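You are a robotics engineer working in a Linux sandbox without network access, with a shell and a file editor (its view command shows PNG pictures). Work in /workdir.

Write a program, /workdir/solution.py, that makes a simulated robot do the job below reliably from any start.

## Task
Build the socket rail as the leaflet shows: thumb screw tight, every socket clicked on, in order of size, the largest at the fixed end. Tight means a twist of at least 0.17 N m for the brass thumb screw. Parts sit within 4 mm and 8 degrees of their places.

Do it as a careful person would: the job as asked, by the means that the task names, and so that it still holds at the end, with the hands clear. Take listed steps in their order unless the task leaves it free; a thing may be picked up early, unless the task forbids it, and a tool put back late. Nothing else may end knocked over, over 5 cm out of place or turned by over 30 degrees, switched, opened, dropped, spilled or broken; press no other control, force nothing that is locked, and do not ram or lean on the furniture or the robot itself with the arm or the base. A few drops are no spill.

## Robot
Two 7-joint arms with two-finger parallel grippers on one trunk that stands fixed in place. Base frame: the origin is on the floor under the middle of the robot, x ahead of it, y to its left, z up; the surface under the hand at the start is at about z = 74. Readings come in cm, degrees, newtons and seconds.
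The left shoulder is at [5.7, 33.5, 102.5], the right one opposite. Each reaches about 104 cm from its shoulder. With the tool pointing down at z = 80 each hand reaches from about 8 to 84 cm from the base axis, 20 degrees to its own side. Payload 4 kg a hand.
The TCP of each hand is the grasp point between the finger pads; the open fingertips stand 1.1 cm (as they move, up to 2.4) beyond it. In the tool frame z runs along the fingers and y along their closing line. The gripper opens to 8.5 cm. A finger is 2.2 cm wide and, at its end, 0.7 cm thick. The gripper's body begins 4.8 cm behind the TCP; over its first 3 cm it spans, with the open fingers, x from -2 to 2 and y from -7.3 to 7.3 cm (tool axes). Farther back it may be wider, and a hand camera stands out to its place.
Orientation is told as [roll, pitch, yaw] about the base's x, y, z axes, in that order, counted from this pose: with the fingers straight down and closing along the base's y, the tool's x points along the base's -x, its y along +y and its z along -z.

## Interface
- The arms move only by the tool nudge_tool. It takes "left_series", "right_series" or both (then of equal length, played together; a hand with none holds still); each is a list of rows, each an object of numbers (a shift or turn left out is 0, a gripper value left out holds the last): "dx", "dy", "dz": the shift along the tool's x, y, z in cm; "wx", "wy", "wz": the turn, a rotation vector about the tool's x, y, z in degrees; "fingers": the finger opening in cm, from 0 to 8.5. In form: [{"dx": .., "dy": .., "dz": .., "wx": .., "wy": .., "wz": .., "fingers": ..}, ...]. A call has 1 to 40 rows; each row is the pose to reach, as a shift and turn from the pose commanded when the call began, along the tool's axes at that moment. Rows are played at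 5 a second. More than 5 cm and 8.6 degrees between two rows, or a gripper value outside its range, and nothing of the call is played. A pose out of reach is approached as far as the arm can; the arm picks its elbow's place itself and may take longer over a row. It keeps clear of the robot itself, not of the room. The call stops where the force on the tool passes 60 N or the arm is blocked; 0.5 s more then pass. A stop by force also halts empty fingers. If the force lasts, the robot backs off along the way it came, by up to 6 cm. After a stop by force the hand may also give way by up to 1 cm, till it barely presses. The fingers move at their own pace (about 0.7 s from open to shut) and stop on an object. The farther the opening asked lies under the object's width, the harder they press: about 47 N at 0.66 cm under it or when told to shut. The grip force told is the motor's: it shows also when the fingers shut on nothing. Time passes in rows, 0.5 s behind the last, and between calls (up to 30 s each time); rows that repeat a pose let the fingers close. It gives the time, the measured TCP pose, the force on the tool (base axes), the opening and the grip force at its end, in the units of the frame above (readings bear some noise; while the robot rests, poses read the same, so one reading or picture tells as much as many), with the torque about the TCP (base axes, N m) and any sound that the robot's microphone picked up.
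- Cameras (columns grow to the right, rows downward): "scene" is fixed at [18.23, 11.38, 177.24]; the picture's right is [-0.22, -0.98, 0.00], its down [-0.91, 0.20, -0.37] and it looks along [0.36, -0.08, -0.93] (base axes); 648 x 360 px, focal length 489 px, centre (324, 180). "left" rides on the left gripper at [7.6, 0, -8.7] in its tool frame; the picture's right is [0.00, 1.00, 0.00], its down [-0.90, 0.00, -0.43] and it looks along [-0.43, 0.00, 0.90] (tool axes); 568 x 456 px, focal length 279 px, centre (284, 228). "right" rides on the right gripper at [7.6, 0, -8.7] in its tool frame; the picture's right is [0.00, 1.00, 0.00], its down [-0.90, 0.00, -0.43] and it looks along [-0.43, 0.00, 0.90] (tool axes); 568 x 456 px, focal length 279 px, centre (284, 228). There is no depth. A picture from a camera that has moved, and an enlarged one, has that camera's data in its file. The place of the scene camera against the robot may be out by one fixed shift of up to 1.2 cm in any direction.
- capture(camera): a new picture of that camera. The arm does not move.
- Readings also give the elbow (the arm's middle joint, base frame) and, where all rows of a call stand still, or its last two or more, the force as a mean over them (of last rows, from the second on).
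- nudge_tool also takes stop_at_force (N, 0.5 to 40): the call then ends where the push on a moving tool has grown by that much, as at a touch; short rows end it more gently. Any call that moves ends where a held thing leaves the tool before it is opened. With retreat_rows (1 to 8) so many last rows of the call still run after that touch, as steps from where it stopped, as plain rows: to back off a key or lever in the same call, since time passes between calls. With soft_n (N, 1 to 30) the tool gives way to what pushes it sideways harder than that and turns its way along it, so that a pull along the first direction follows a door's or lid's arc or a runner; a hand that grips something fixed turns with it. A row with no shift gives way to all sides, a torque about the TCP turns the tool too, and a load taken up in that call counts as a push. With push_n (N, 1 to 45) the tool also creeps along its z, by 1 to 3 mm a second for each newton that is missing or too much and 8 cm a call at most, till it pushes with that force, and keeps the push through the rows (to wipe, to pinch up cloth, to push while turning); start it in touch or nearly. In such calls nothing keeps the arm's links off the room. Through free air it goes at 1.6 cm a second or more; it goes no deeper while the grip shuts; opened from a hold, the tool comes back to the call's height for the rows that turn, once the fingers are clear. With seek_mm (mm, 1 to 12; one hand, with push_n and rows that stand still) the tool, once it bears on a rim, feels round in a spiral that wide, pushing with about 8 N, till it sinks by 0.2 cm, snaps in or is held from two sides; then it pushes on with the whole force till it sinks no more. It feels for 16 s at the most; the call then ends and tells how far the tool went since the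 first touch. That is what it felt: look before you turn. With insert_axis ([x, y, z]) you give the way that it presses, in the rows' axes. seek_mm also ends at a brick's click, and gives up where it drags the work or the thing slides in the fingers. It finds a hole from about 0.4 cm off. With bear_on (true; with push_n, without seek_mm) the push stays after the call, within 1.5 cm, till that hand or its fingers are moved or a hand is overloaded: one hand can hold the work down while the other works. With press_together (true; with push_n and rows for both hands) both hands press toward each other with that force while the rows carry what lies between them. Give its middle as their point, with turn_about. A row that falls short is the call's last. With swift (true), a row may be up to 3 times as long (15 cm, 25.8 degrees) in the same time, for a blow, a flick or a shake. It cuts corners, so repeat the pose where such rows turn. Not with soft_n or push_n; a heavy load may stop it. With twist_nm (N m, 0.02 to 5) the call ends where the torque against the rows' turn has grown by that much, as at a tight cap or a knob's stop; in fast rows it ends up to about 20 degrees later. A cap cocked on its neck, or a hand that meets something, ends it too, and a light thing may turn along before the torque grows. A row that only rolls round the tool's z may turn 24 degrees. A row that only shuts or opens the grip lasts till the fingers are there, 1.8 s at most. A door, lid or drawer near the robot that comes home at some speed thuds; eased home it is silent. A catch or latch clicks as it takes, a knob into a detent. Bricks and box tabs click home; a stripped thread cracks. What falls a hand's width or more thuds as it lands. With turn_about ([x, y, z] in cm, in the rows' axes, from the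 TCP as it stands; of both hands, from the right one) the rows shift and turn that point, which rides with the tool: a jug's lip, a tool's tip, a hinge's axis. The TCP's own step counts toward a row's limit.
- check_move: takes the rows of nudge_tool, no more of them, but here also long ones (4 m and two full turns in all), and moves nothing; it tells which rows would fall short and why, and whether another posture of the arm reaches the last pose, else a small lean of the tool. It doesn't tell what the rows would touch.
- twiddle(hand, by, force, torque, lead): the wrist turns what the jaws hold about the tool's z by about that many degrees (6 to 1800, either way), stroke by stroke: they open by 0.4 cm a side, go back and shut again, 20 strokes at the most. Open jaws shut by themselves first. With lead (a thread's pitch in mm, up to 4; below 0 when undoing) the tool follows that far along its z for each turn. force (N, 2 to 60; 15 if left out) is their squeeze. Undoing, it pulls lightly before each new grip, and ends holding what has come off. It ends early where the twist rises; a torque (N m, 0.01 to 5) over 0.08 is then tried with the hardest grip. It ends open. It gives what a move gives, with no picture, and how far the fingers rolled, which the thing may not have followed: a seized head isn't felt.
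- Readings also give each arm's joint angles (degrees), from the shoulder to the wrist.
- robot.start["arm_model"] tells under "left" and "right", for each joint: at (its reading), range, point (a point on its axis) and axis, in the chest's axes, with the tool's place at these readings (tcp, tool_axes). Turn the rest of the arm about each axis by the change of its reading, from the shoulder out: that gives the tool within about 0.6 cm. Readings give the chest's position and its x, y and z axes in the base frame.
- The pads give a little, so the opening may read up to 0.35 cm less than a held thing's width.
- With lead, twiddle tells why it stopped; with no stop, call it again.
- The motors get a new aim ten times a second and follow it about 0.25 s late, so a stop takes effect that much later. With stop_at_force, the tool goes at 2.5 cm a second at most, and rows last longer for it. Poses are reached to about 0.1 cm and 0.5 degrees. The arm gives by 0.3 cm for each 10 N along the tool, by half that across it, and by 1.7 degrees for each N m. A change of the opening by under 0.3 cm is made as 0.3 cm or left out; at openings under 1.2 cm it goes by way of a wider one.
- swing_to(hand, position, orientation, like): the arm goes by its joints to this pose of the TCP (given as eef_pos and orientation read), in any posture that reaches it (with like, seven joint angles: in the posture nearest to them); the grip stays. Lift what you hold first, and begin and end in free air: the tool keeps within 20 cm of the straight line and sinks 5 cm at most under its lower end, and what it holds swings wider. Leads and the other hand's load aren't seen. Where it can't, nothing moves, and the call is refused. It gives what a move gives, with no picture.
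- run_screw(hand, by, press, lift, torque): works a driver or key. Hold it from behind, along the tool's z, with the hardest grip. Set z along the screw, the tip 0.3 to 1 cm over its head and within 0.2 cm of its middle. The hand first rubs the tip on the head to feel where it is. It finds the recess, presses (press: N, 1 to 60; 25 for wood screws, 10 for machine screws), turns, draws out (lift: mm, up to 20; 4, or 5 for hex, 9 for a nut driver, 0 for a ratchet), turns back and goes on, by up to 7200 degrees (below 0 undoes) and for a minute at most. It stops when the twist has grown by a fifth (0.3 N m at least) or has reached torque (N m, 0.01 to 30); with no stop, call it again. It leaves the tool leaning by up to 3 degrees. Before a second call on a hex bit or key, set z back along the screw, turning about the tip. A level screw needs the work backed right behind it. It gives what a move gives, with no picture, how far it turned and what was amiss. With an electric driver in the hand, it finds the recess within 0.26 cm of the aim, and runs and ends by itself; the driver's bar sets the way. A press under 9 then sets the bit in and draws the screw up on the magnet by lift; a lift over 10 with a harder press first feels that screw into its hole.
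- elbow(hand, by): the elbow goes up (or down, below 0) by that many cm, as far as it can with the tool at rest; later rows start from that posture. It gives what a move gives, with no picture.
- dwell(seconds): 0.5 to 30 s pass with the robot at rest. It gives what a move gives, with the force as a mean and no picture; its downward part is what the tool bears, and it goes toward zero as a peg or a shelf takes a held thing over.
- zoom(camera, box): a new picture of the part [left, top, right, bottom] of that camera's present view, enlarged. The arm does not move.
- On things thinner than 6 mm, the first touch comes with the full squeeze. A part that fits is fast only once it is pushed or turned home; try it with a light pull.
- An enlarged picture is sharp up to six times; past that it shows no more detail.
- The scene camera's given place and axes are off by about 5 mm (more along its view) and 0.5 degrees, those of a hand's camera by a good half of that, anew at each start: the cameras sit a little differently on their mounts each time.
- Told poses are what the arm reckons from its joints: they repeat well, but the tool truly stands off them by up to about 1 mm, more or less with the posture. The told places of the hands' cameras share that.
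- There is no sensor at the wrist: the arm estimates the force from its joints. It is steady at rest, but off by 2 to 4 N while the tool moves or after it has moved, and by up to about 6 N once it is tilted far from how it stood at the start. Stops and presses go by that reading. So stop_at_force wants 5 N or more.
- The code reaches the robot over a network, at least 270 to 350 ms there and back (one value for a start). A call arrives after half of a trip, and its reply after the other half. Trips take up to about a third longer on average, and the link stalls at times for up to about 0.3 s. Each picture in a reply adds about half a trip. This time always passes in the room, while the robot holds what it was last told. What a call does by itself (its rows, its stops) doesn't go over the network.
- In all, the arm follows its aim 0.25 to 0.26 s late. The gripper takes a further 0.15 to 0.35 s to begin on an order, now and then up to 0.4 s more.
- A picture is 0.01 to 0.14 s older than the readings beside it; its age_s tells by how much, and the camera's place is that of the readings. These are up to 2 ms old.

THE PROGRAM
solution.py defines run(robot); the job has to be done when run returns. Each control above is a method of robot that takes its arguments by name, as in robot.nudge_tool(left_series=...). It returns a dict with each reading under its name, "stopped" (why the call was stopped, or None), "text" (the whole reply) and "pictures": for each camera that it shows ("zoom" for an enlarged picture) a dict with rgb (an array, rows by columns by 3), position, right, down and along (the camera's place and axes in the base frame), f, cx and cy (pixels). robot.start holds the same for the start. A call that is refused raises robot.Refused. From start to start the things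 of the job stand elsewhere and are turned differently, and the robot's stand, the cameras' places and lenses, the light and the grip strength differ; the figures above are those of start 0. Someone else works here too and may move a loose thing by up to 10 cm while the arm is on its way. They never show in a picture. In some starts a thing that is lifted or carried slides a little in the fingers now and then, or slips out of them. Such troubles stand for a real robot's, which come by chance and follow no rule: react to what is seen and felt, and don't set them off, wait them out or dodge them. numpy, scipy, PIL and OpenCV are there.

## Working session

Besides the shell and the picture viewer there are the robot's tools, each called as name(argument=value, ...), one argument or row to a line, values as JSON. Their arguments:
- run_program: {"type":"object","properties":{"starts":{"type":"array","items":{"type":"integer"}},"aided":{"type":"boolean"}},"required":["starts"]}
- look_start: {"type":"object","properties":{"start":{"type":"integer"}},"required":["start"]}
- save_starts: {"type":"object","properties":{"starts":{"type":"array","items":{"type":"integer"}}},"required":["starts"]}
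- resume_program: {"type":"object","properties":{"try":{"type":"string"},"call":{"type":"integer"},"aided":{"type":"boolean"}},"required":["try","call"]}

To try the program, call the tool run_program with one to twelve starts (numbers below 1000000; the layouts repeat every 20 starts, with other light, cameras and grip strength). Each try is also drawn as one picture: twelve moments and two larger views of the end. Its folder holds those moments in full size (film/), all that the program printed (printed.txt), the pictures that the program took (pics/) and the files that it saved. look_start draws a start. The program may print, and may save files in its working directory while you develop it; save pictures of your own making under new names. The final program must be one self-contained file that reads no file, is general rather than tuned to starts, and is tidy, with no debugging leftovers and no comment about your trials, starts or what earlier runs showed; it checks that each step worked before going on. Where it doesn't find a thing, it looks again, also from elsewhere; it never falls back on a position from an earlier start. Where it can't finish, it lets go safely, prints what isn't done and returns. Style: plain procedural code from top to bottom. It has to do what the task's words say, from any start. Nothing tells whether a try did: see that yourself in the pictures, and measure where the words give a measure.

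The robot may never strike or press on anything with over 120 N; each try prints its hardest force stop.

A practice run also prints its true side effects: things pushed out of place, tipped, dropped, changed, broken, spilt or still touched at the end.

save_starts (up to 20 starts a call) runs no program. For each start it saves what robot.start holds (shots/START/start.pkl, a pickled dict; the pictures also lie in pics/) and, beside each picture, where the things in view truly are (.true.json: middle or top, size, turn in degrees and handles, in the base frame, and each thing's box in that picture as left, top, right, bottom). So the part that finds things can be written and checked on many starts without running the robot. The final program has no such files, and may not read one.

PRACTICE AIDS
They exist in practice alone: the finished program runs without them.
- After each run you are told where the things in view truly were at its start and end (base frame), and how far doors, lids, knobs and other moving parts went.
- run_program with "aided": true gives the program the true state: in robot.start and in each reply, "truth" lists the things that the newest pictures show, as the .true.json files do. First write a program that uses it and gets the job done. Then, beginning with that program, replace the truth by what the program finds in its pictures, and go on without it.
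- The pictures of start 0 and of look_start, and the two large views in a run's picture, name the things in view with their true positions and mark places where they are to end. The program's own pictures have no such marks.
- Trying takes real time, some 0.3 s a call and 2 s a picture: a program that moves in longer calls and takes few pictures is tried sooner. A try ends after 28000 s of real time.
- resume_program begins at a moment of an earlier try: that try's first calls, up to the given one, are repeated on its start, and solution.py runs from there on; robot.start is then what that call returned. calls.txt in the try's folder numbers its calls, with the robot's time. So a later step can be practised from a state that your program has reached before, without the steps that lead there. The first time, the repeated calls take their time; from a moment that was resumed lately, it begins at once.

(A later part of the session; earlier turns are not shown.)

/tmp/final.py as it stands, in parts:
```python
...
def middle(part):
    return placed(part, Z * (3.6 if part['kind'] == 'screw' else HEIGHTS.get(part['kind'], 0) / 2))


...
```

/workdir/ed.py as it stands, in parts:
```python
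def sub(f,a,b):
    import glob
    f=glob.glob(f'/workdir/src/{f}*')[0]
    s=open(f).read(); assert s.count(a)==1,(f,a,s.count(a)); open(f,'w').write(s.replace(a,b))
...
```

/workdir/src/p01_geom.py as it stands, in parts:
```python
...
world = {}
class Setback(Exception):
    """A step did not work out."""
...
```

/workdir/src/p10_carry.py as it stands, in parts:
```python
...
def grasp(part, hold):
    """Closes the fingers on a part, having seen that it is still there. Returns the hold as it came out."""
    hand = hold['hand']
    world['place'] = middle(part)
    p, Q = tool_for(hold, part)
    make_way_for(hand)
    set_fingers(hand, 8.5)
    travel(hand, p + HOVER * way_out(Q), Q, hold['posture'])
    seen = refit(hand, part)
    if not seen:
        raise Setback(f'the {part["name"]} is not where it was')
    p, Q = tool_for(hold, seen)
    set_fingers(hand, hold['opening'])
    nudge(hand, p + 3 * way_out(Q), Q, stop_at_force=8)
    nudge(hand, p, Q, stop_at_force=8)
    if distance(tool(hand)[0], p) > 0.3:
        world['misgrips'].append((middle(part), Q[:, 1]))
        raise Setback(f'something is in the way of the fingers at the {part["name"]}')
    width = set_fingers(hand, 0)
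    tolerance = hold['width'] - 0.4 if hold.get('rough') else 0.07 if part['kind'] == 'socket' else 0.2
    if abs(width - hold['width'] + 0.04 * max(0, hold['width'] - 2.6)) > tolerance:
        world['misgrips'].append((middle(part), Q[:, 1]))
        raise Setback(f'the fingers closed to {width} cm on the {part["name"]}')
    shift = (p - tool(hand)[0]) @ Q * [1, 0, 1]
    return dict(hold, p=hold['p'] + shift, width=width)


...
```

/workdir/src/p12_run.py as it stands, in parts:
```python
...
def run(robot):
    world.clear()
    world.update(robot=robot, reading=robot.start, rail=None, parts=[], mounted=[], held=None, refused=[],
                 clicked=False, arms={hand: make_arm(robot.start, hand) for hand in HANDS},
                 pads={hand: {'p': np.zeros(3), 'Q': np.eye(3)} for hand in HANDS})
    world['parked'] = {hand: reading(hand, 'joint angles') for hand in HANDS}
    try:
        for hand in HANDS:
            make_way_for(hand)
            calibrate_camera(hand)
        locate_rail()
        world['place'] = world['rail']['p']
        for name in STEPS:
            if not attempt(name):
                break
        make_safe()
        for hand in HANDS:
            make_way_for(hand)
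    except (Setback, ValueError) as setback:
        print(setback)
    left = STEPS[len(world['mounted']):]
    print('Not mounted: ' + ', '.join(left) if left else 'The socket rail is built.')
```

```bash
cd /workdir && cat src/p04_view.py src/p05_fit.py src/p06_find.py
```

```text
# ---------------------------------------------------------------- pictures

MOUNT = np.array([7.644, 0, -8.707])
MOUNT_AXES = unit([[0, 1, 0], [-0.903, 0, -0.43], [-0.43, 0, 0.903]])


def make_view(hand, picture):
    """A picture of a hand's camera, with the camera's pose corrected by its calibration."""
    told = turn(turn_of(np.array([picture['right'], picture['down'], picture['along']])))
    Q = told.T @ MOUNT_AXES
    p = picture['position'] - Q @ MOUNT
    pads = world['pads'][hand]
    view = {'rgb': picture['rgb'], 'f': picture['f'], 'centre': np.array([picture['cx'], picture['cy']]) - 0.5,
            'eye': p + Q @ pads['Q'].T @ (MOUNT - pads['p']), 'axes': MOUNT_AXES @ pads['Q'] @ Q.T, 'tool': (p, Q),
            'soft': cv2.GaussianBlur(picture['rgb'].astype(np.float32), (0, 0), 0.9), 'maps': {}}
    gripper = [piece @ Q.T + p for piece in gripper_pieces(reading(hand, 'grip_width'))]
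    clear = ~silhouette(view, gripper[:3] + gripper[5:8], 0.06) & ~silhouette(view, gripper[3:5] + gripper[8:], 0.2)
    view['clear'] = np.pad(clear[3:-3, 3:-3], 3).astype(np.float32)
    return view


def wide_view(hand):
    return make_view(hand, command('capture', camera=hand)['pictures'][hand])


def close_view(hand, place, radius):
    """An enlarged picture of what lies within radius of a place."""
    whole = world['robot'].start['pictures'][hand]
    size = np.array(whole['rgb'].shape[1::-1])
    p, Q = tool(hand)
    pixel, depth = project({'eye': p + Q @ MOUNT, 'axes': MOUNT_AXES @ Q.T, 'f': whole['f'],
                            'centre': np.array([whole['cx'], whole['cy']])}, place)
    half = size * np.clip(whole['f'] * radius / depth / size[1], 1 / 12, 1 / 2)
    pixel = np.clip(pixel, half, size - half)
    reply = command('zoom', camera=hand, box=np.r_[pixel - half, pixel + half].tolist())
    return make_view(hand, reply['pictures']['zoom'])


def project(view, points):
    """Pixels (column, row) and depths of points."""
    v = (points - view['eye']) @ view['axes'].T
    depth = np.maximum(v[..., 2], 0.5)
    return view['f'] * v[..., :2] / depth[..., None] + view['centre'], depth


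def sample(image, pixels):
    """The image's values at pixels, zero outside it."""
    flat = np.asarray(pixels, np.float32).reshape(-1, 2)
    rows = np.pad(flat, ((0, 256 - len(flat) % 256), (0, 0))).reshape(-1, 256, 2)
    values = cv2.remap(image, rows, None, cv2.INTER_LINEAR).reshape((-1,) + image.shape[2:])
    return values[:len(flat)].reshape(pixels.shape[:-1] + image.shape[2:])


def silhouette(view, pieces, margin=0.0):
    """The pixels that convex pieces cover, with a margin in cm."""
    image = np.zeros(view['rgb'].shape[:2], np.uint8)
    for piece in pieces:
        ahead = (piece - view['eye']) @ view['axes'][2] - 1.0
        crossings = [a + (b - a) * da / (da - db) for a, da in zip(piece[ahead < 0], ahead[ahead < 0])
                     for b, db in zip(piece[ahead > 0], ahead[ahead > 0])]
        if (ahead > 0).any():
            pixels, depth = project(view, np.vstack([piece[ahead > 0]] + crossings))
            outline = cv2.convexHull(np.round(pixels * 8).astype(np.int32))
            cv2.fillConvexPoly(image, outline, 1, shift=3)
            if margin:
                cv2.polylines(image, [outline], True, 1, 1 + int(2 * margin * view['f'] / depth.mean()), shift=3)
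    return image > 0


def disc(radius):
    return cv2.getStructuringElement(cv2.MORPH_ELLIPSE, (2 * int(round(radius)) + 1,) * 2)


def brightness(view):
    """Each pixel's brightness as a share of the bench's around it."""
    if 'brightness' not in view['maps']:
        level = view['soft'] @ np.float32([1.1, 0.4, -0.5])
        bench = np.percentile(level[view['clear'] > 0], 65)
        per_cm = view['f'] / max(8.0, view['eye'][2] - BOARD_HEIGHT)
        around = cv2.resize(np.where(view['clear'] > 0, np.minimum(level, bench), 0.8 * bench).astype(np.float32),
                            None, fx=1 / 8, fy=1 / 8, interpolation=cv2.INTER_AREA)
        around = cv2.blur(cv2.morphologyEx(around, cv2.MORPH_CLOSE, disc(per_cm * 3.5 / 8)), (5, 5))
        view['maps']['brightness'] = level / (1 + np.maximum(cv2.resize(around, level.shape[::-1]), 0.7 * bench))
    return view['maps']['brightness']


def colour_mask(view, colour):
    if colour not in view['maps']:
        r, g, b = view['soft'].transpose(2, 0, 1)
        masks = {'red': r - g - np.abs(g - b) > 0.2 * (r + 15), 'blue': b - r > 0.4 * (b + 20),
                 'brass': (g - b > 0.33 * (r + 15)) & (r > 0.9 * g)}
        plain = ~(masks['red'] | masks['blue'] | masks['brass'])
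        coolness = (b + 5) / (r + 5)
        bench = plain & (view['clear'] > 0) & (brightness(view) > 0.7) & (coolness < 1.15)
        coolness /= np.percentile(coolness[bench], 80) if bench.any() else 1
        masks['dark'] = plain & (brightness(view) < np.interp(coolness, (0.95, 1.12), (0.3, 0.65)))
        per_cm = view['f'] / max(8.0, view['eye'][2] - BOARD_HEIGHT)
        for name, mask in masks.items():
            mask = cv2.morphologyEx(cv2.medianBlur(mask.astype(np.uint8), 3), cv2.MORPH_CLOSE, disc(0.2 * per_cm))
            if name == 'dark':
                mask = cv2.morphologyEx(mask, cv2.MORPH_OPEN, disc(0.12 * per_cm))
            _, gaps, stats, _ = cv2.connectedComponentsWithStats(1 - mask, connectivity=4)
            view['maps'][name] = (mask > 0) | (stats[:, cv2.CC_STAT_AREA] < 1.2 * per_cm ** 2)[gaps]
    return view['maps'][colour]


def covered(view, part):
    """The share of a part's silhouette that shows its colour."""
    inside = silhouette(view, pieces_of(part)) & (view['clear'] > 0)
    return colour_mask(view, part['colour'])[inside].sum() / (1 + inside.sum())


def border_map(view, colour):
    """The distance in pixels to the border of a colour; negative inside."""
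    if (colour, 'border') not in view['maps']:
        mask = colour_mask(view, colour).astype(np.uint8)
        outside, inside = (np.minimum(cv2.distanceTransform(m, cv2.DIST_L2, 5), 500) for m in (1 - mask, mask))
        view['maps'][colour, 'border'] = np.where(mask, 0.5 - inside, outside - 0.5).astype(np.float32)
    return view['maps'][colour, 'border']


# ---------------------------------------------------------------- fitting shapes to pictures

LEVEL = (0, 0, 0, 1e5, 1e5, 0, 1e4)
NARROWING = [0.4, 0.3, 0.25, 0.2, 0.15, 0.1, 0.08, 0.06]


def seen_edges(view, part, every=1):
    """The edge points of a part that a view shows, and how each moves with the part's pose."""
    shape, M = part['shape'], stretched(part)
    edges = shape['edges'][::every]
    ray = np.linalg.solve(M, view['eye'] - part['p']) - edges[:, :3]
    front1, front2 = (edges[:, 6:9] * ray).sum(1) > 0, (edges[:, 9:12] * ray).sum(1) > 0
    keep = (front1 ^ front2) | (front1 & front2 & (edges[:, 12] > 0))
    edges, ray, contour = edges[keep], ray[keep], (front1 ^ front2)[keep]
    normals = shape['planes'][..., :3].transpose(0, 2, 1)
    rate = ray @ normals + 1e-9
    reach = -(edges[:, :3] @ normals + shape['planes'][:, None, :, 3] + 0.004) / rate
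    enter, leave = np.where(rate < 0, reach, -9).max(2), np.where(rate > 0, reach, 9).min(2)
    points = edges[:, :3] @ M.T + part['p']
    pixels, depth = project(view, points)
    keep = ~((enter < leave) & (leave > 0)).any(0)
    keep &= sample(view['clear'], pixels) > 0.99
    edges, points, pixels, depth = edges[keep], points[keep], pixels[keep], depth[keep]
    outline = (contour & ~(enter < leave).any(0))[keep]
    across = unit(np.cross(points - view['eye'], edges[:, 3:6] @ M.T))
    across *= np.where((across * ((edges[:, 6:9] + edges[:, 9:12]) @ M.T)).sum(1) < 0, -1, 1)[:, None]
    normal = across @ view['axes'][:2].T
    size = np.linalg.norm(normal, axis=1, keepdims=True)
    across = across / size
    widening = (across * ((edges[:, :3] * [1, 1, 0]) @ part['Q'].T)).sum(1)
    moves = np.c_[across, np.cross(points - part['p'], across), widening]
    return {'pixels': pixels, 'normal': normal / size, 'cm': depth / view['f'], 'outline': outline, 'moves': moves}


def mask_gaps(view, part, seen, reach):
    """How far outside each outline point the border of the part's colour lies."""
    gaps = -sample(border_map(view, part['colour']), seen['pixels']) * seen['cm']
    return gaps, seen['outline'] / (1 + (gaps / np.where(gaps > 0, reach / 2, reach)) ** 2)


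def edge_gaps(view, part, seen, reach):
    """How far outside each edge point the picture has an edge, and how clear that is."""
    step = max(0.5, reach / seen['cm'].mean() / 12)
    half = max(5, int(reach / seen['cm'].mean() / step) + 2)
    offsets = np.arange(-half, half + 1) * step
    pixels = seen['pixels'][:, None] + offsets[:, None] * seen['normal'][:, None]
    across = sample(view['soft'], pixels)
    change = across[:, 2:] - across[:, :-2]
    strength = np.linalg.norm(change, axis=2) / (step ** 0.5 * (across.mean((1, 2))[:, None] + 25))
    if part['colour']:
        border = sample(border_map(view, part['colour']), pixels[:, 1:-1])
        leaving = (np.gradient(border, axis=1) > 0) * np.exp(-(border * seen['cm'][:, None] / 0.15) ** 2)
        strength *= np.where(seen['outline'][:, None], 0.15 + 0.85 * leaving, 1)
    peak = np.zeros(strength.shape, bool)
    peak[:, 1:-1] = (strength[:, 1:-1] > strength[:, :-2]) & (strength[:, 1:-1] >= strength[:, 2:])
    best = (peak * np.sqrt(strength) * np.exp(-(offsets[1:-1] / offsets[-1]) ** 2)).argmax(1)
    best = np.clip(best, 1, strength.shape[1] - 2)
    index = np.arange(len(best))
    before, top, after = (strength[index, best + k] for k in (-1, 0, 1))
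    shift = np.clip((after - before) / (2 * (2 * top - before - after) + 1e-6), -0.5, 0.5)
    gaps = (offsets[best + 1] + shift * step) * seen['cm']
    clear = peak[index, best] * top ** 2 / (top ** 2 + 0.07 ** 2)
    return gaps, clear / (1 + (gaps / np.maximum(reach / 3, 0.6 * seen['cm'])) ** 2)


def fit(views, part, reaches, coarse=False, held=(0, 0, 0, 0, 0, 0, 1e4), slack=0.02):
    """Moves a part until its edges lie on the pictures' edges.

    held tells how firmly shift, turn and width are to stay; each view may give by about slack.
    The result's 'match' is the share of the outline that was found.
    """
    part = dict(part)
    count = 7 + 2 * len(views)
    prior = np.r_[held, np.full(count - 7, (0.003 / slack) ** 2)]
    moved = np.zeros(count)
    for reach in reaches:
        H, g, matches = np.diag(prior + 2e-3), -prior * moved, []
        for k, view in enumerate(views):
            own = slice(7 + 2 * k, 9 + 2 * k)
            view = dict(view, eye=view['eye'] - moved[own] @ view['axes'][:2])
            seen = seen_edges(view, part, 3 if coarse else 1)
            if seen['outline'].sum() < 4:
                continue
            gaps, weights = (mask_gaps if coarse else edge_gaps)(view, part, seen, reach)
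            matches.append(weights[seen['outline']].mean())
            weights = weights * np.where(seen['outline'], 1, 0.6 if reach < 0.09 else 0.1) / seen['outline'].sum()
            J = np.zeros((len(gaps), count))
            J[:, :7], J[:, own] = seen['moves'], seen['normal']
            H += (J.T * weights) @ J
            g += J.T @ (weights * gaps)
        step = np.linalg.solve(H, g)
        step /= max(1, np.linalg.norm(step[3:6]) / 0.35)
        moved += step
        part.update(p=part['p'] + step[:3], Q=turn(np.degrees(step[3:6])) @ part['Q'],
                    wide=part.get('wide', 1) + step[6], match=np.mean(matches) if matches else 0.0)
    return part


# ---------------------------------------------------------------- finding things in pictures

def calibrate(views):
    """The pose at which a camera sees the pads of its open fingers, in the tool's axes."""
    views = [dict(view, eye=MOUNT, axes=MOUNT_AXES, clear=np.ones_like(view['clear'])) for view in views]
    pads = {'Q': np.eye(3), 'colour': None, 'shape': pad_shape(8.52)}
    shifts = block(np.linspace(-0.9, 0.9, 4), (-0.45, 0, 0.45), np.linspace(-1.35, 1.35, 7))
    tries = [dict(pads, p=shift) for shift in shifts]
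    for reaches, firm, kept in (([0.4, 0.3, 0.3, 0.2, 0.2, 0.1], 3, 12), ([0.2, 0.15, 0.1, 0.1, 0.05, 0.05], 0.3, 3),
                                ([0.05, 0.04, 0.03, 0.03], 0, 1)):
        tries = [fit(views, start, reaches, held=(0, 0, 0, firm, firm, firm, 1e4), slack=1e-4) for start in tries]
        tries = sorted(tries, key=lambda t: -t['match'])[:kept]
    return tries[0]


def find_rail(views):
    """The rail's pose: the long blue bar, with the dark cap at one end."""
    grid = np.stack(np.meshgrid(np.arange(25, 85, 0.2), np.arange(-55, 55, 0.2), [BOARD_HEIGHT + 1.1]), -1)[:, :, 0]
    seen, blue = 0, 0
    for view in views:
        pixels = project(view, grid)[0]
        seen = seen + sample(view['clear'], pixels)
        blue = blue + sample(view['clear'] * colour_mask(view, 'blue'), pixels)
    blue = cv2.morphologyEx(np.uint8(blue > 0.5 * seen + 0.1), cv2.MORPH_CLOSE, disc(4))
    count, labels = cv2.connectedComponents(blue)
    if count < 2:
        return None
    points = grid[labels == 1 + np.bincount(labels.ravel())[1:].argmax()]
    centre = points.mean(0)
    along = np.linalg.svd(points - centre, full_matrices=False)[2][0]
    low, high = np.percentile((points - centre) @ along, (0.2, 99.8))
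    if abs(high - low - RAIL_LENGTH) > 3:
        return None
    shade = [np.median([brightness(view)[tuple(np.int32(pixel[::-1]))] for view in views
                        for pixel in project(view, centre + along * end[:, None])[0]
                        if sample(view['clear'], pixel[None])[0] > 0.99] or [1])
             for end in (low - np.array([0.4, 0.8, 1.2]), high + np.array([0.4, 0.8, 1.2]))]
    along, start = (along, low) if shade[1] < shade[0] else (-along, -high)
    rail = dict(p=centre + along * start - 1.1 * Z, Q=turn(Z, heading(along)), colour=None, shape=SHAPES['rail'])
    rail = max((fit(views, dict(rail, p=rail['p'] + shift), [0.6, 0.5, 0.4, 0.3, 0.3, 0.2], held=LEVEL, slack=0.005)
                for shift in (0, 0.4 * along, -0.4 * along, 0.5 * Z, -0.5 * Z)), key=lambda t: t['match'])
    return rail if rail['match'] > 0.25 else None


def on_bench(*pieces):
    return [placed(world['rail'], piece) for piece in pieces]


def hull_of(views, colour, voxels, accounted):
    """Which voxels the views agree to be of a colour that nothing known accounts for."""
    votes, vetoes, seen = np.zeros((3, len(voxels)))
    for view, taken in zip(views, accounted):
        if 'bench' not in view['maps']:
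            open_view = silhouette(view, on_bench(TABLE)) & ~silhouette(view, on_bench(*LEAFLET)) & (view['clear'] > 0)
            things = np.uint8(sum(colour_mask(view, name) for name in ('red', 'dark', 'brass', 'blue')) > 0)
            things = cv2.dilate(things, disc(0.2 * view['f'] / (view['eye'][2] - BOARD_HEIGHT)))
            view['maps']['bench'] = open_view, open_view & (things == 0)
        open_view, bare = view['maps']['bench']
        own = open_view & colour_mask(view, colour) & ~taken
        found = sample(np.float32(np.dstack([own, bare, open_view])), project(view, voxels)[0])
        votes, vetoes, seen = votes + found[:, 0], vetoes + found[:, 1], seen + found[:, 2]
    return (votes > np.maximum(0.45 * seen, min(1.5, len(views) - 0.5))) & (vetoes < 0.2 * seen)


def orientations(kind, usual):
    """Starting turns for a fit: the ways in which a kind usually lies, or all the others."""
    if kind == 'socket':
        lists = [(0, 0, 0)] + [(a, 90, 0) for a in range(0, 180, 36)], [(a, 50, 0) for a in range(0, 360, 60)]
    elif kind == 'screw':
        lists = ([(a, 90, 0) for a in range(0, 360, 45)],
                 [(0, 0, 0), (0, 180, 0)] + [(a, b, 0) for a in range(0, 360, 60) for b in (50, 130)])
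    else:
        lists = ([(a, 0, 0) for a in range(0, 180, 45)],
                 [(a, b, c) for a in range(0, 360, 45) for b in (40, 95, 135) for c in (0, 90)]
                 + [(a, 180, 0) for a in range(0, 180, 45)])
    return Rotation.from_euler('ZYZ', lists[not usual], degrees=True).as_matrix()


def kinds_in(colour):
    return [kind for kind in COLOURS if COLOURS[kind] == colour]


def best_shape(views, kinds, seed, enough=0.82):
    """The part of one of the kinds whose outline best fits the colour around a seed."""
    square = seed + block((-1, 1), (-1, 1), (0,))
    shown = [view for view in views if sample(view['clear'], project(view, square)[0]).min() > 0]
    shown = sorted(shown or views, key=lambda view: np.linalg.norm(view['eye'] - seed) / view['f'])[:4]
    tries = []
    for usual in (True, False):
        for kind in kinds:
            held = (0, 0, 0, 0.01, 0.01, 0.01, 0.05 if kind == 'socket' else 1e4)
            for Q in orientations(kind, usual):
                part = dict(new_part(kind, seed, Q), shape=SHAPES['screw head' if kind == 'screw' else kind], held=held)
                tries.append(fit(shown, part, [1.0, 0.7, 0.5, 0.4], True, held, 0.002))
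        tries = [t for t in tries if 0.7 < t['wide'] < 1.35 and np.linalg.norm(middle(t) - seed) < 2.5]
        tries = sorted(tries, key=lambda t: -t['match'])
        leaders = [t for kind in kinds for t in [t for t in tries if t['kind'] == kind][:2 if usual else 5]]
        leaders = [fit(shown, t, [0.4, 0.3, 0.3, 0.25, 0.2, 0.2], True, t['held'], 0.005) for t in leaders]
        best = max(leaders, key=lambda t: t['match'], default=None)
        if best and best['match'] > enough:
            break
    return best and dict(best, shape=SHAPES[best['kind']], views=shown)


def hex_end_up(part, views):
    """The socket turned so that its z points to the end with the printed size, and whether that is clear."""
    sides, heights = ring(SOCKET_RADIUS, 0, 60), np.arange(0.45, 3.4, 0.1)
    light = np.zeros(len(heights))
    for view in views:
        points = placed(part, sides[:, None] + heights[:, None] * Z)
        facing = (unit(view['eye'] - points[:, 15]) * unit(sides @ part['Q'].T)).sum(1) > 0.25
        pixels = project(view, points[facing])[0]
        shade = sample(brightness(view), pixels)
        printed = np.clip(shade - np.median(shade[:, 9:21], axis=1, keepdims=True) - 0.1, 0, 0.2)
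        light += (printed * sample(view['clear'], pixels).min(1, keepdims=True)).sum(0)
    ends = light[:8].sum(), light[-8:].sum()
    if ends[0] > ends[1]:
        part = dict(part, p=placed(part, HEIGHTS['socket'] * Z), Q=part['Q'] @ turn(X, 180))
    return part, max(ends) > 1 + 3 * min(ends)


def new_lump(colour, centre, points, volume):
    """Something of a colour whose kind and pose are not known."""
    points = ((points - centre)[:, None] + block((-0.3, 0.3), (-0.3, 0.3), (0.2,))).reshape(-1, 3)
    return {'kind': 'lump', 'name': 'lump', 'colour': colour, 'p': centre, 'Q': np.eye(3),
            'shape': {'pieces': [points]}, 'volume': volume}


def find_parts(views, centre, radius, sharp):
    """What lies loose within radius of a place. What is not told in sharp views stays a 'lump' of its colour."""
    pitch = 0.4
    span = np.arange(-radius, radius, pitch)
    ground = block(centre[0] + span, centre[1] + span, world['rail']['p'][2:]).reshape(len(span), len(span), 3)
    on_table = (ground - world['rail']['p']) @ world['rail']['Q']
    inside = ((on_table > TABLE.min(0) + 2) & (on_table < TABLE.max(0) - 2))[..., :2].all(2)
    inside &= np.linalg.norm((ground - centre)[..., :2], axis=2) < radius
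    cells = np.repeat(np.argwhere(inside), 15, 0)
    voxels = ground[tuple(cells.T)] + np.tile(np.arange(15) * pitch - 0.9, inside.sum())[:, None] * Z
    free = clearance(height_map(0, with_loose=False), voxels) > 0.15
    cells, voxels = cells[free], voxels[free]
    known = on_bench(END_CAP) + [piece for part in world['mounted'] for piece in pieces_of(part)]
    accounted = [silhouette(view, known, 0.3) for view in views]
    found = []
    for colour, least in (('red', 1.5), ('brass', 0.8), ('dark', 2.0)):
        alive = np.flatnonzero(hull_of(views, colour, voxels, accounted))
        for _ in range(20):
            thickness = np.zeros(inside.shape)
            np.add.at(thickness, tuple(cells[alive].T), 1)
            peak = np.unravel_index(ndimage.gaussian_filter(thickness, 1.8).argmax(), inside.shape)
            apart = np.linalg.norm(cells[alive] - peak, axis=1) * pitch
            if (apart < 1.7).sum() * pitch ** 3 < least:
                break
            seed = voxels[alive[apart < 1.7]].mean(0)
            part = sharp and best_shape(views, kinds_in(colour), seed)
            if part and part['match'] > 0.5:
                alive = alive[apart > 1.2]
                accounted = [taken | silhouette(view, pieces_of(part), 0.25) for view, taken in zip(views, accounted)]
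                alive = alive[hull_of(views, colour, voxels[alive], accounted)]
            else:
                part = new_lump(colour, seed, voxels[alive[apart < 2.8]], (apart < 2.8).sum() * pitch ** 3)
                alive = alive[apart > 2.8]
            found.append(part)
    return found


def edge_fit(part):
    """Of the poses that have about the outline of a roughly posed part, the one that fits the edges best."""
    kind, views = part['kind'], part['views']
    held = (0, 0, 0, 0, 0, 0, 0 if kind == 'socket' else 1e4)
    starts = [part]
    if kind == 'screw':
        turns = [turn(Z, a) @ turn(Y, b) for a in range(0, 360, 12) for b in (70, 90, 110)] + [np.eye(3), turn(Y, 180)]
        starts = [dict(new_part(kind, middle(part), Q), colour=None) for Q in turns + [part['Q']]]
    elif kind != 'socket':
        starts = [new_part(kind, middle(part), Q) for Q in part['Q'] @ Rotation.create_group('O').as_matrix()]
    if len(starts) > 1:
        starts = [fit(views, start, [0.4, 0.3, 0.25, 0.2], held=held) for start in starts]
        starts = sorted(starts, key=lambda t: -t['match'])[:8]
    return max((fit(views, start, [0.3, 0.25, 0.2, 0.15, 0.12, 0.1, 0.08, 0.08], held=held, slack=0.03)
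                for start in starts), key=lambda t: t['match'])


def sharpen(rough):
    """A roughly posed part, fitted closely to the edges in its views; a lump if that stays in doubt."""
    views = rough['views']
    part = edge_fit(rough)
    if part['match'] < 0.65 and part['kind'] != 'screw':
        rivals = [best_shape(views, [kind], middle(rough), enough=1) for kind in kinds_in(rough['colour'])]
        part = max([part] + [edge_fit(rival) for rival in rivals if rival], key=lambda t: t['match'])
    kind, sure = part['kind'], part['match'] > 0.5
    if kind == 'socket':
        part, legible = hex_end_up(part, views)
        misfit = np.abs(SOCKET_WIDTHS - 2 * SOCKET_RADIUS * part['wide'])
        part.update(name=STEPS[10 + misfit.argmin()], wide=SOCKET_WIDTHS[misfit.argmin()] / (2 * SOCKET_RADIUS))
        sure = sure and legible and misfit.min() < 0.055
    if not sure:
        return new_lump(COLOURS[kind], middle(part), np.vstack(pieces_of(part)), 10)
    z = Z if tilt_of(part) < 4 else part['Q'][:, 2]
    y = part['Q'][:, 1] if kind in ('clip', 'stop') else np.cross(Z, z) + 1e-3 * Y
    return dict(new_part(kind, middle(part), frame(z, y), part['wide']), name=part['name'], match=part['match'])
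```

```bash
cd /workdir && cat ed.py && cat t41.py && cat e23.py && cat src/x_log.py && ls runs | tail -40
```

```text
def sub(f,a,b):
    import glob
    f=glob.glob(f'/workdir/src/{f}*')[0]
    s=open(f).read(); assert s.count(a)==1,(f,a,s.count(a)); open(f,'w').write(s.replace(a,b))
def redef(f,name,text):
    import glob,re
    f=glob.glob(f'/workdir/src/{f}*')[0]
    s=open(f).read(); m=re.search(r'^def '+name+r'\(.*?(?=^\S|\Z)',s,re.S|re.M); 
    i=s.index('def '+name+'(') if s.startswith('def '+name+'(') else s.index('\ndef '+name+'(')+1
    m=re.compile(r'\n(?=\S)').search(s,i); j=m.end() if m else len(s)
    open(f,'w').write(s[:i]+(text.strip('\n')+'\n\n\n' if text else '')+s[j:])
exec(open('dev.py').read())
for run in sorted(os.path.basename(r) for r in glob.glob('runs/01[469]_*')):
    D=load(run); N=D['notes']; T=open(f'runs/{run}/trace.txt').read().split('\n')
    import re
    for i,l in enumerate(T):
        m=re.search(r'#(\d+) SETBACK the (.*) slipped',l)
        if not m: continue
        n=int(m[1]); name=m[2]
        before=[r for r in N if r['n']<n and r['f']=='grasp'][-1]; after=[r for r in N if r['n']>=n and r['f']=='look_at'][0]
        g=[r for r in N if r['n']>=n and r['f']=='grasp']
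        src=heavy(before['a'])[0]; pl=after['a'][0]; new=heavy(g[0]['a'])[0] if g else None
        z=[x for x in T[i:i+3] if f'#{n} ' in x and 'SETBACK' not in x]
        print(run,name,'calls after grasp',n-before['n'],'from',middle(src).round(),'t%.0f'%tilt_of(src),'noticed at',pl[:2].round(),'found',new['name'],middle(new).round(),'t%.0f'%tilt_of(new),'| moved %.0f'%min(distance(middle(new)[:2],pl[:2]),distance(middle(new)[:2],middle(src)[:2])), (z[0].strip()[:45] if z else ''))

def _run(robot):
    global edge_fit
    st=_pk.load(open('/workdir/shots/0/start.pkl','rb')); now=robot.start
    world.clear(); world.update(_pk.load(open('/workdir/w160.pkl','rb')))
    world.update(robot=robot,reading=now,parts=[],held=None,refused=[],clicked=False,place=np.array([49.3,-17.4,76.3]),arms={h:make_arm(now if 'arm_model' in now else st,h) for h in HANDS})
    world['parked']={h:reading(h,'joint angles') for h in HANDS}
    if 'left' not in now.get('pictures',{}) or 'right' not in now['pictures']: now['pictures']={h:robot.capture(camera=h)['pictures'][h] for h in HANDS}
    real=edge_fit
    def blind(part):
        if part['kind']=='stop' and distance(middle(part)[:2],np.array([49.35,-17.4]))<1.5:
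            up=dict(new_part('stop',np.r_[middle(part)[:2],76.65],turn(Z,121)))
            return dict(fit(part['views'],up,[0.3,0.25,0.2,0.15,0.12,0.1,0.08,0.08],slack=.03),match=.7)
        return real(part)
    if _BLIND: edge_fit=blind
    print(attempt('stop'),attempt('screw')); make_safe()
    print('\n'.join(l[:150] for l in _TXT if '!!' in l or '> grasp' in l or '> set_down' in l or 'rolled' in l))


import pickle as _pk, time as _tm, traceback as _tb
np.set_printoptions(precision=2,suppress=True,linewidth=170)
_LOG=[]; _NOTES=[]; _TXT=[]; _DEPTH=[0]
def _say(*a): _TXT.append(' '*_DEPTH[0]+' '.join(map(str,a)))
def _light(p):
    if isinstance(p,dict): return {k:_light(v) for k,v in p.items() if k not in('views','rgb','soft','maps','clear') and (k!='shape' or p.get('kind')=='lump')}|({'shape_name':next((n for n in SHAPES if SHAPES[n] is p['shape']),None)} if 'shape' in p else {})
    if isinstance(p,(list,tuple)): return [_light(x) for x in p]
    if callable(p): return None
    return p
def _state(): return _light({k:v for k,v in world.items() if k in('rail','parts','mounted','held','parked','pads','place')})|{'reading':{k:x for k,x in world['reading'].items() if k not in('pictures','text','truth','arm_model')}}
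def _d(x):
    if isinstance(x,dict) and 'kind' in x: return f"<{x['name']} {middle(x)} t{angle(x['Q'][:,2],Z):.0f} m{x.get('match',0):.2f}/{x.get('detail',0):.2f}"+(f" {x['hand']} w{x['width']:.2f} o{x['opening']:.1f} c{x.get('cost',0):.1f}" if 'hand' in x else '')+'>'
    if isinstance(x,dict): return '{tilt %s}'%x['tilt'] if 'tilt' in x else '{}'
    if isinstance(x,np.ndarray) and x.ndim==2: return 'Q'
    if isinstance(x,(list,tuple)): return '['+' '.join(map(_d,x[:3]))+']'
    return '' if callable(x) else str(x)
_mv=make_view
def make_view(hand,picture):
    v=_mv(hand,picture)
    pic=dict(picture); pic['rgb']=cv2.imencode('.jpg',picture['rgb'][...,::-1],[1,96,cv2.IMWRITE_JPEG_SAMPLING_FACTOR,cv2.IMWRITE_JPEG_SAMPLING_FACTOR_444])[1]
    v['n']=len(_LOG); _say('view',v['n'])
    _LOG.append(dict(hand=hand,pic=pic,r={k:x for k,x in world['reading'].items() if k not in('pictures','text','truth','arm_model')},pads={k:world['pads'][hand][k] for k in 'pQ'}))
    return v
_WALL={}; _cmd=command; _N=[0]
def command(name,**k):
    _N[0]+=1; t0=_tm.time(); s0=world['reading']['time']
    try: return _cmd(name,**k)
    except Setback as e:
        _say(f'#{_N[0]} SETBACK',e,{a:np.round(b,1) for a,b in k.items() if a in('position','like')},*[reading(h,'joint angles') for h in HANDS]); raise
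    finally:
        key=name+('+push' if 'push_n' in k else ''); _WALL[key]=_WALL.get(key,0)+np.array([1,_tm.time()-t0,world['reading']['time']-s0])
        r=world['reading']; h=k.get('hand') or ('left' if 'left_series' in k else 'right')
        if name not in('zoom','capture') and (name!='swing_to' or r.get('stopped') or 'heard' in r['text']):
            ex=[l[:110] for l in r['text'].split('\n') if any(w in l for w in('heard','stopped','rolled','went since'))]
            _say(f'#{_N[0]}',name[:5],h[0],{a:b for a,b in k.items() if a in('stop_at_force','push_n','seek_mm')} or '',reading(h,'eef_pos'),reading(h,'orientation'),'F',reading(h,'ft_force'),'Mz',reading(h,'moment')[2],'w',reading(h,'grip_width'),*ex)
def _wrap(name):
    f=globals()[name]
    def g(*a,**k):
        _say(f'> {name} #{_N[0]}',*map(_d,a)); _DEPTH[0]+=1; rec=dict(f=name,a=_light(a) if name!='survey' else None,v0=len(_LOG),n=_N[0],state=_state()); _NOTES.append(rec); t=_tm.process_time()
        try:
            r=f(*a,**k); rec['r']=_light(r); rec['after']=_state()
            if name=='refit_held': _say('= held',_d(world['held']),world['held']['p'],'axis',world['held']['Q'][:,2],'was',rec['state']['held']['p'],rec['state']['held']['Q'][:,2])
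            elif name=='look_at': _say('=',*[_d(p) for p in world['parts'] if distance(middle(p)[:2],a[0][:2])<6])
            elif name=='locate_rail': _say('= rail',world['rail']['p'],heading(world['rail']['Q'][:,0]),world['rail']['match'])
            elif name=='refit': _say('=',_d(r),r and r['p']-a[1]['p'])
            elif name in('plan_grip',): _say('=',_d(r),'%.1fs'%(_tm.process_time()-t))
            return r
        except Setback as e: rec['e']=str(e); _say('!!',e); raise
        finally: _DEPTH[0]-=1; rec['v1']=len(_LOG)
    globals()[name]=g
for _n in 'look_at survey take_stock locate_rail refit refit_held plan_grip grasp set_down make_handy slide mount_runner mount_screw mount_socket set_on_stud make_safe confirm press_rim'.split(): _wrap(_n)
_run=run
def run(robot):
    try: _run(robot)
    except Exception: print(_tb.format_exc()[-900:])
    finally:
        _pk.dump(dict(views=_LOG,notes=_NOTES),open('log.pkl','wb')); open('trace.txt','w').write('\n'.join(_TXT)+'\n')
        print('calls',_N[0],'views',len(_LOG),'cpu',round(_tm.process_time()),{k:v.round().tolist() for k,v in _WALL.items()})
014_start23
014_start24
014_start25
014_start26
014_start39
015_start39
016_start41
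016_start43
016_start46
016_start47
016_start48
016_start49
016_start53
016_start54
016_start55
016_start56
016_start57
016_start58
017_start46
018_start160
018_start182
018_start204
018_start225
018_start250
018_start271
018_start292
018_start319
018_start341
018_start363
018_start386
018_start414
019_start160
019_start182
019_start204
019_start225
019_start250
019_start292
019_start341
019_start386
020_start160
```

```bash
cd /workdir && for d in runs/01[3-9]_* runs/020_*; do echo "$d: $(grep -c slipped $d/printed.txt) :: $(grep slipped $d/printed.txt | sed 's/.*the \(.*\) slipped.*/\1/' | tr '\n' ',')"; done
```

```text
runs/013_start0: 0 :: 
runs/013_start1: 0 :: 
runs/014_start22: 0 :: 
runs/014_start23: 0 :: 
runs/014_start24: 0 :: 
runs/014_start25: 1 :: screw,
runs/014_start26: 0 :: 
runs/014_start39: 0 :: 
runs/015_start39: 0 :: 
runs/016_start41: 2 :: socket 22,socket 10,
runs/016_start43: 0 :: 
runs/016_start46: 0 :: 
runs/016_start47: 2 :: socket 24,socket 13,
runs/016_start48: 0 :: 
runs/016_start49: 0 :: 
runs/016_start53: 3 :: clip,screw,socket 19,
runs/016_start54: 2 :: clip,clip,
runs/016_start55: 0 :: 
runs/016_start56: 1 :: socket 13,
runs/016_start57: 0 :: 
runs/016_start58: 0 :: 
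runs/017_start46: 0 :: 
runs/018_start160: 1 :: stop,
runs/018_start182: 0 :: 
runs/018_start204: 2 :: socket 21,socket 21,
runs/018_start225: 0 :: 
runs/018_start250: 0 :: 
runs/018_start271: 1 :: socket 13,
runs/018_start292: 0 :: 
runs/018_start319: 0 :: 
runs/018_start341: 2 :: socket 21,socket 17,
runs/018_start363: 0 :: 
runs/018_start386: 3 :: clip,socket 17,socket 15,
runs/018_start414: 1 :: socket 13,
runs/019_start160: 3 :: stop,screw,socket 22,
runs/019_start182: 0 :: 
runs/019_start204: 3 :: screw,screw,screw,
runs/019_start225: 0 :: 
runs/019_start250: 1 :: clip,
runs/019_start292: 0 :: 
runs/019_start341: 1 :: stop,
runs/019_start386: 2 :: screw,clip,
runs/020_start160: 6 :: screw,screw,screw,screw,screw,screw,
```

```bash
cd /workdir && python - <<'E'
from ed import *
sub('p10', """    if not seen:
        raise Setback(f'the {part["name"]} is not where it was')""", """    if not seen:
        world['misgrips'].append((middle(part), Q[:, 1]))
        raise Setback(f'the {part["name"]} is not where it was')""")
sub('p12', """    world.update(robot=robot, reading=robot.start, rail=None, parts=[], mounted=[], held=None, refused=[],
                 clicked=False, arms=""", """    world.update(robot=robot, reading=robot.start, rail=None, parts=[], mounted=[], held=None, refused=[],
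                 misgrips=[], clicked=False, arms=""")
E
grep -n "misgrips=\[\], clicked" -A2 src/p12_run.py; ls runs/020_start160; cat runs/020_start160/printed.txt | cut -c1-220 | head -70
```

```text
23:    world.update(refused=[], misgrips=[], clicked=False)
24-    setbacks = []
25-    while len(setbacks) < 12 and max(Counter(setbacks).values(), default=0) < 5:
--
43:                 misgrips=[], clicked=False, arms={hand: make_arm(robot.start, hand) for hand in HANDS},
44-                 pads={hand: {'p': np.zeros(3), 'Q': np.eye(3)} for hand in HANDS})
45-    world['parked'] = {hand: reading(hand, 'joint angles') for hand in HANDS}
calls.txt
film
film.png
log.pkl
pics
printed.txt
solution.py
trace.txt
stop: the fingers closed to 2.67 cm on the stop
stop: the fingers closed to 2.67 cm on the stop
stop: the stop is not where it was
stop: the stop is not where it was
stop: the fingers closed to 2.49 cm on the stop
stop: the stop is not where it was
stop: the stop is not where it was
stop: the stop is not where it was
screw: the screw slipped out of the fingers
screw: the screw slipped out of the fingers
screw: the screw slipped out of the fingers
screw: the screw is not to be found
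screw: the screw is not to be found
screw: the screw is not to be found
screw: the screw is not to be found
screw: the screw is not to be found
False False
 > grasp #76 <stop [ 49.47 -17.4   76.75] t0 m0.70/0.00> <stop [-0.    0.    2.64] t180 m0.70/0.00 right w2.40 o3.7 c-0.2>
  !! the fingers closed to 2.67 cm on the stop
 !! the fingers closed to 2.67 cm on the stop
 > grasp #93 <stop [ 49.36 -17.42  76.65] t0 m0.70/0.00> <stop [-0.    0.    2.64] t180 m0.70/0.00 right w2.40 o3.7 c-0.2>
  !! the fingers closed to 2.67 cm on the stop
 !! the fingers closed to 2.67 cm on the stop
 > grasp #108 <stop [ 49.27 -17.47  76.66] t0 m0.70/0.00> <stop [0.   0.   2.65] t180 m0.70/0.00 right w2.20 o3.5 c-0.0>
  !! the stop is not where it was
 !! the stop is not where it was
 > grasp #117 <stop [ 49.27 -17.49  76.68] t0 m0.70/0.00> <stop [0.   0.   2.65] t180 m0.70/0.00 right w2.20 o3.5 c-0.0>
  !! the stop is not where it was
 !! the stop is not where it was
 > grasp #126 <stop [ 49.26 -17.49  76.65] t0 m0.70/0.00> <stop [0.   0.   2.65] t180 m0.70/0.00 right w2.20 o3.5 c-0.0>
  !! the fingers closed to 2.49 cm on the stop
 !! the fingers closed to 2.49 cm on the stop
 > grasp #142 <stop [ 49.29 -17.5   76.68] t4 m0.70/0.00> <stop [0.   0.   2.65] t180 m0.70/0.00 right w2.20 o3.5 c-0.0>
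  !! the stop is not where it was
 !! the stop is not where it was
 > grasp #151 <stop [ 49.28 -17.5   76.65] t0 m0.70/0.00> <stop [0.   0.   2.65] t180 m0.70/0.00 right w2.20 o3.5 c-0.0>
  !! the stop is not where it was
 !! the stop is not where it was
 > grasp #160 <stop [ 49.28 -17.49  76.66] t0 m0.70/0.00> <stop [0.   0.   2.65] t180 m0.70/0.00 right w2.20 o3.5 c-0.0>
  !! the stop is not where it was
 !! the stop is not where it was
  > grasp #162 <screw [ 51.92 -31.56  76.59] t90 m0.77/0.00> <screw [2.6  0.   1.52] t90 m0.77/0.00 right w0.58 o1.9 c1.7>
  > set_down #169 {tilt 90}
 > grasp #183 <screw [ 58.52 -31.01  76.59] t90 m0.74/0.00> <screw [ 0.14 -0.    1.63] t135 m0.74/0.00 right w2.44 o3.7 c1.5>
 !! the screw slipped out of the fingers
 > grasp #228 <screw [ 57.89 -31.35  76.6 ] t73 m0.75/0.00> <screw [0.1  0.   1.66] t150 m0.75/0.00 right w2.44 o3.7 c0.8>
 !! the screw slipped out of the fingers
  > grasp #271 <screw [ 55.24 -19.87  76.66] t74 m0.71/0.00> <screw [ 0.19 -0.    1.94] t105 m0.71/0.00 right w2.44 o3.7 c-0.2>
  > set_down #278 {tilt 90}
 > grasp #291 <screw [ 57.42 -23.23  76.61] t90 m0.74/0.00> <screw [0.14 0.   1.63] t135 m0.74/0.00 right w2.44 o3.7 c1.5>
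 !! the screw slipped out of the fingers
 !! the screw is not to be found
 !! the screw is not to be found
 !! the screw is not to be found
 !! the screw is not to be found
 !! the screw is not to be found
calls 894 views 368 cpu 86 {'swing_to': [457.0, 1102.0, 1673.0], 'capture': [154.0, 104.0, 0.0], 'zoom': [214.0, 144.0, 0.0], 'nudge_tool': [66.0, 157.0, 136.0], 'dwell': [3.0, 12.0, 6.0]}
```

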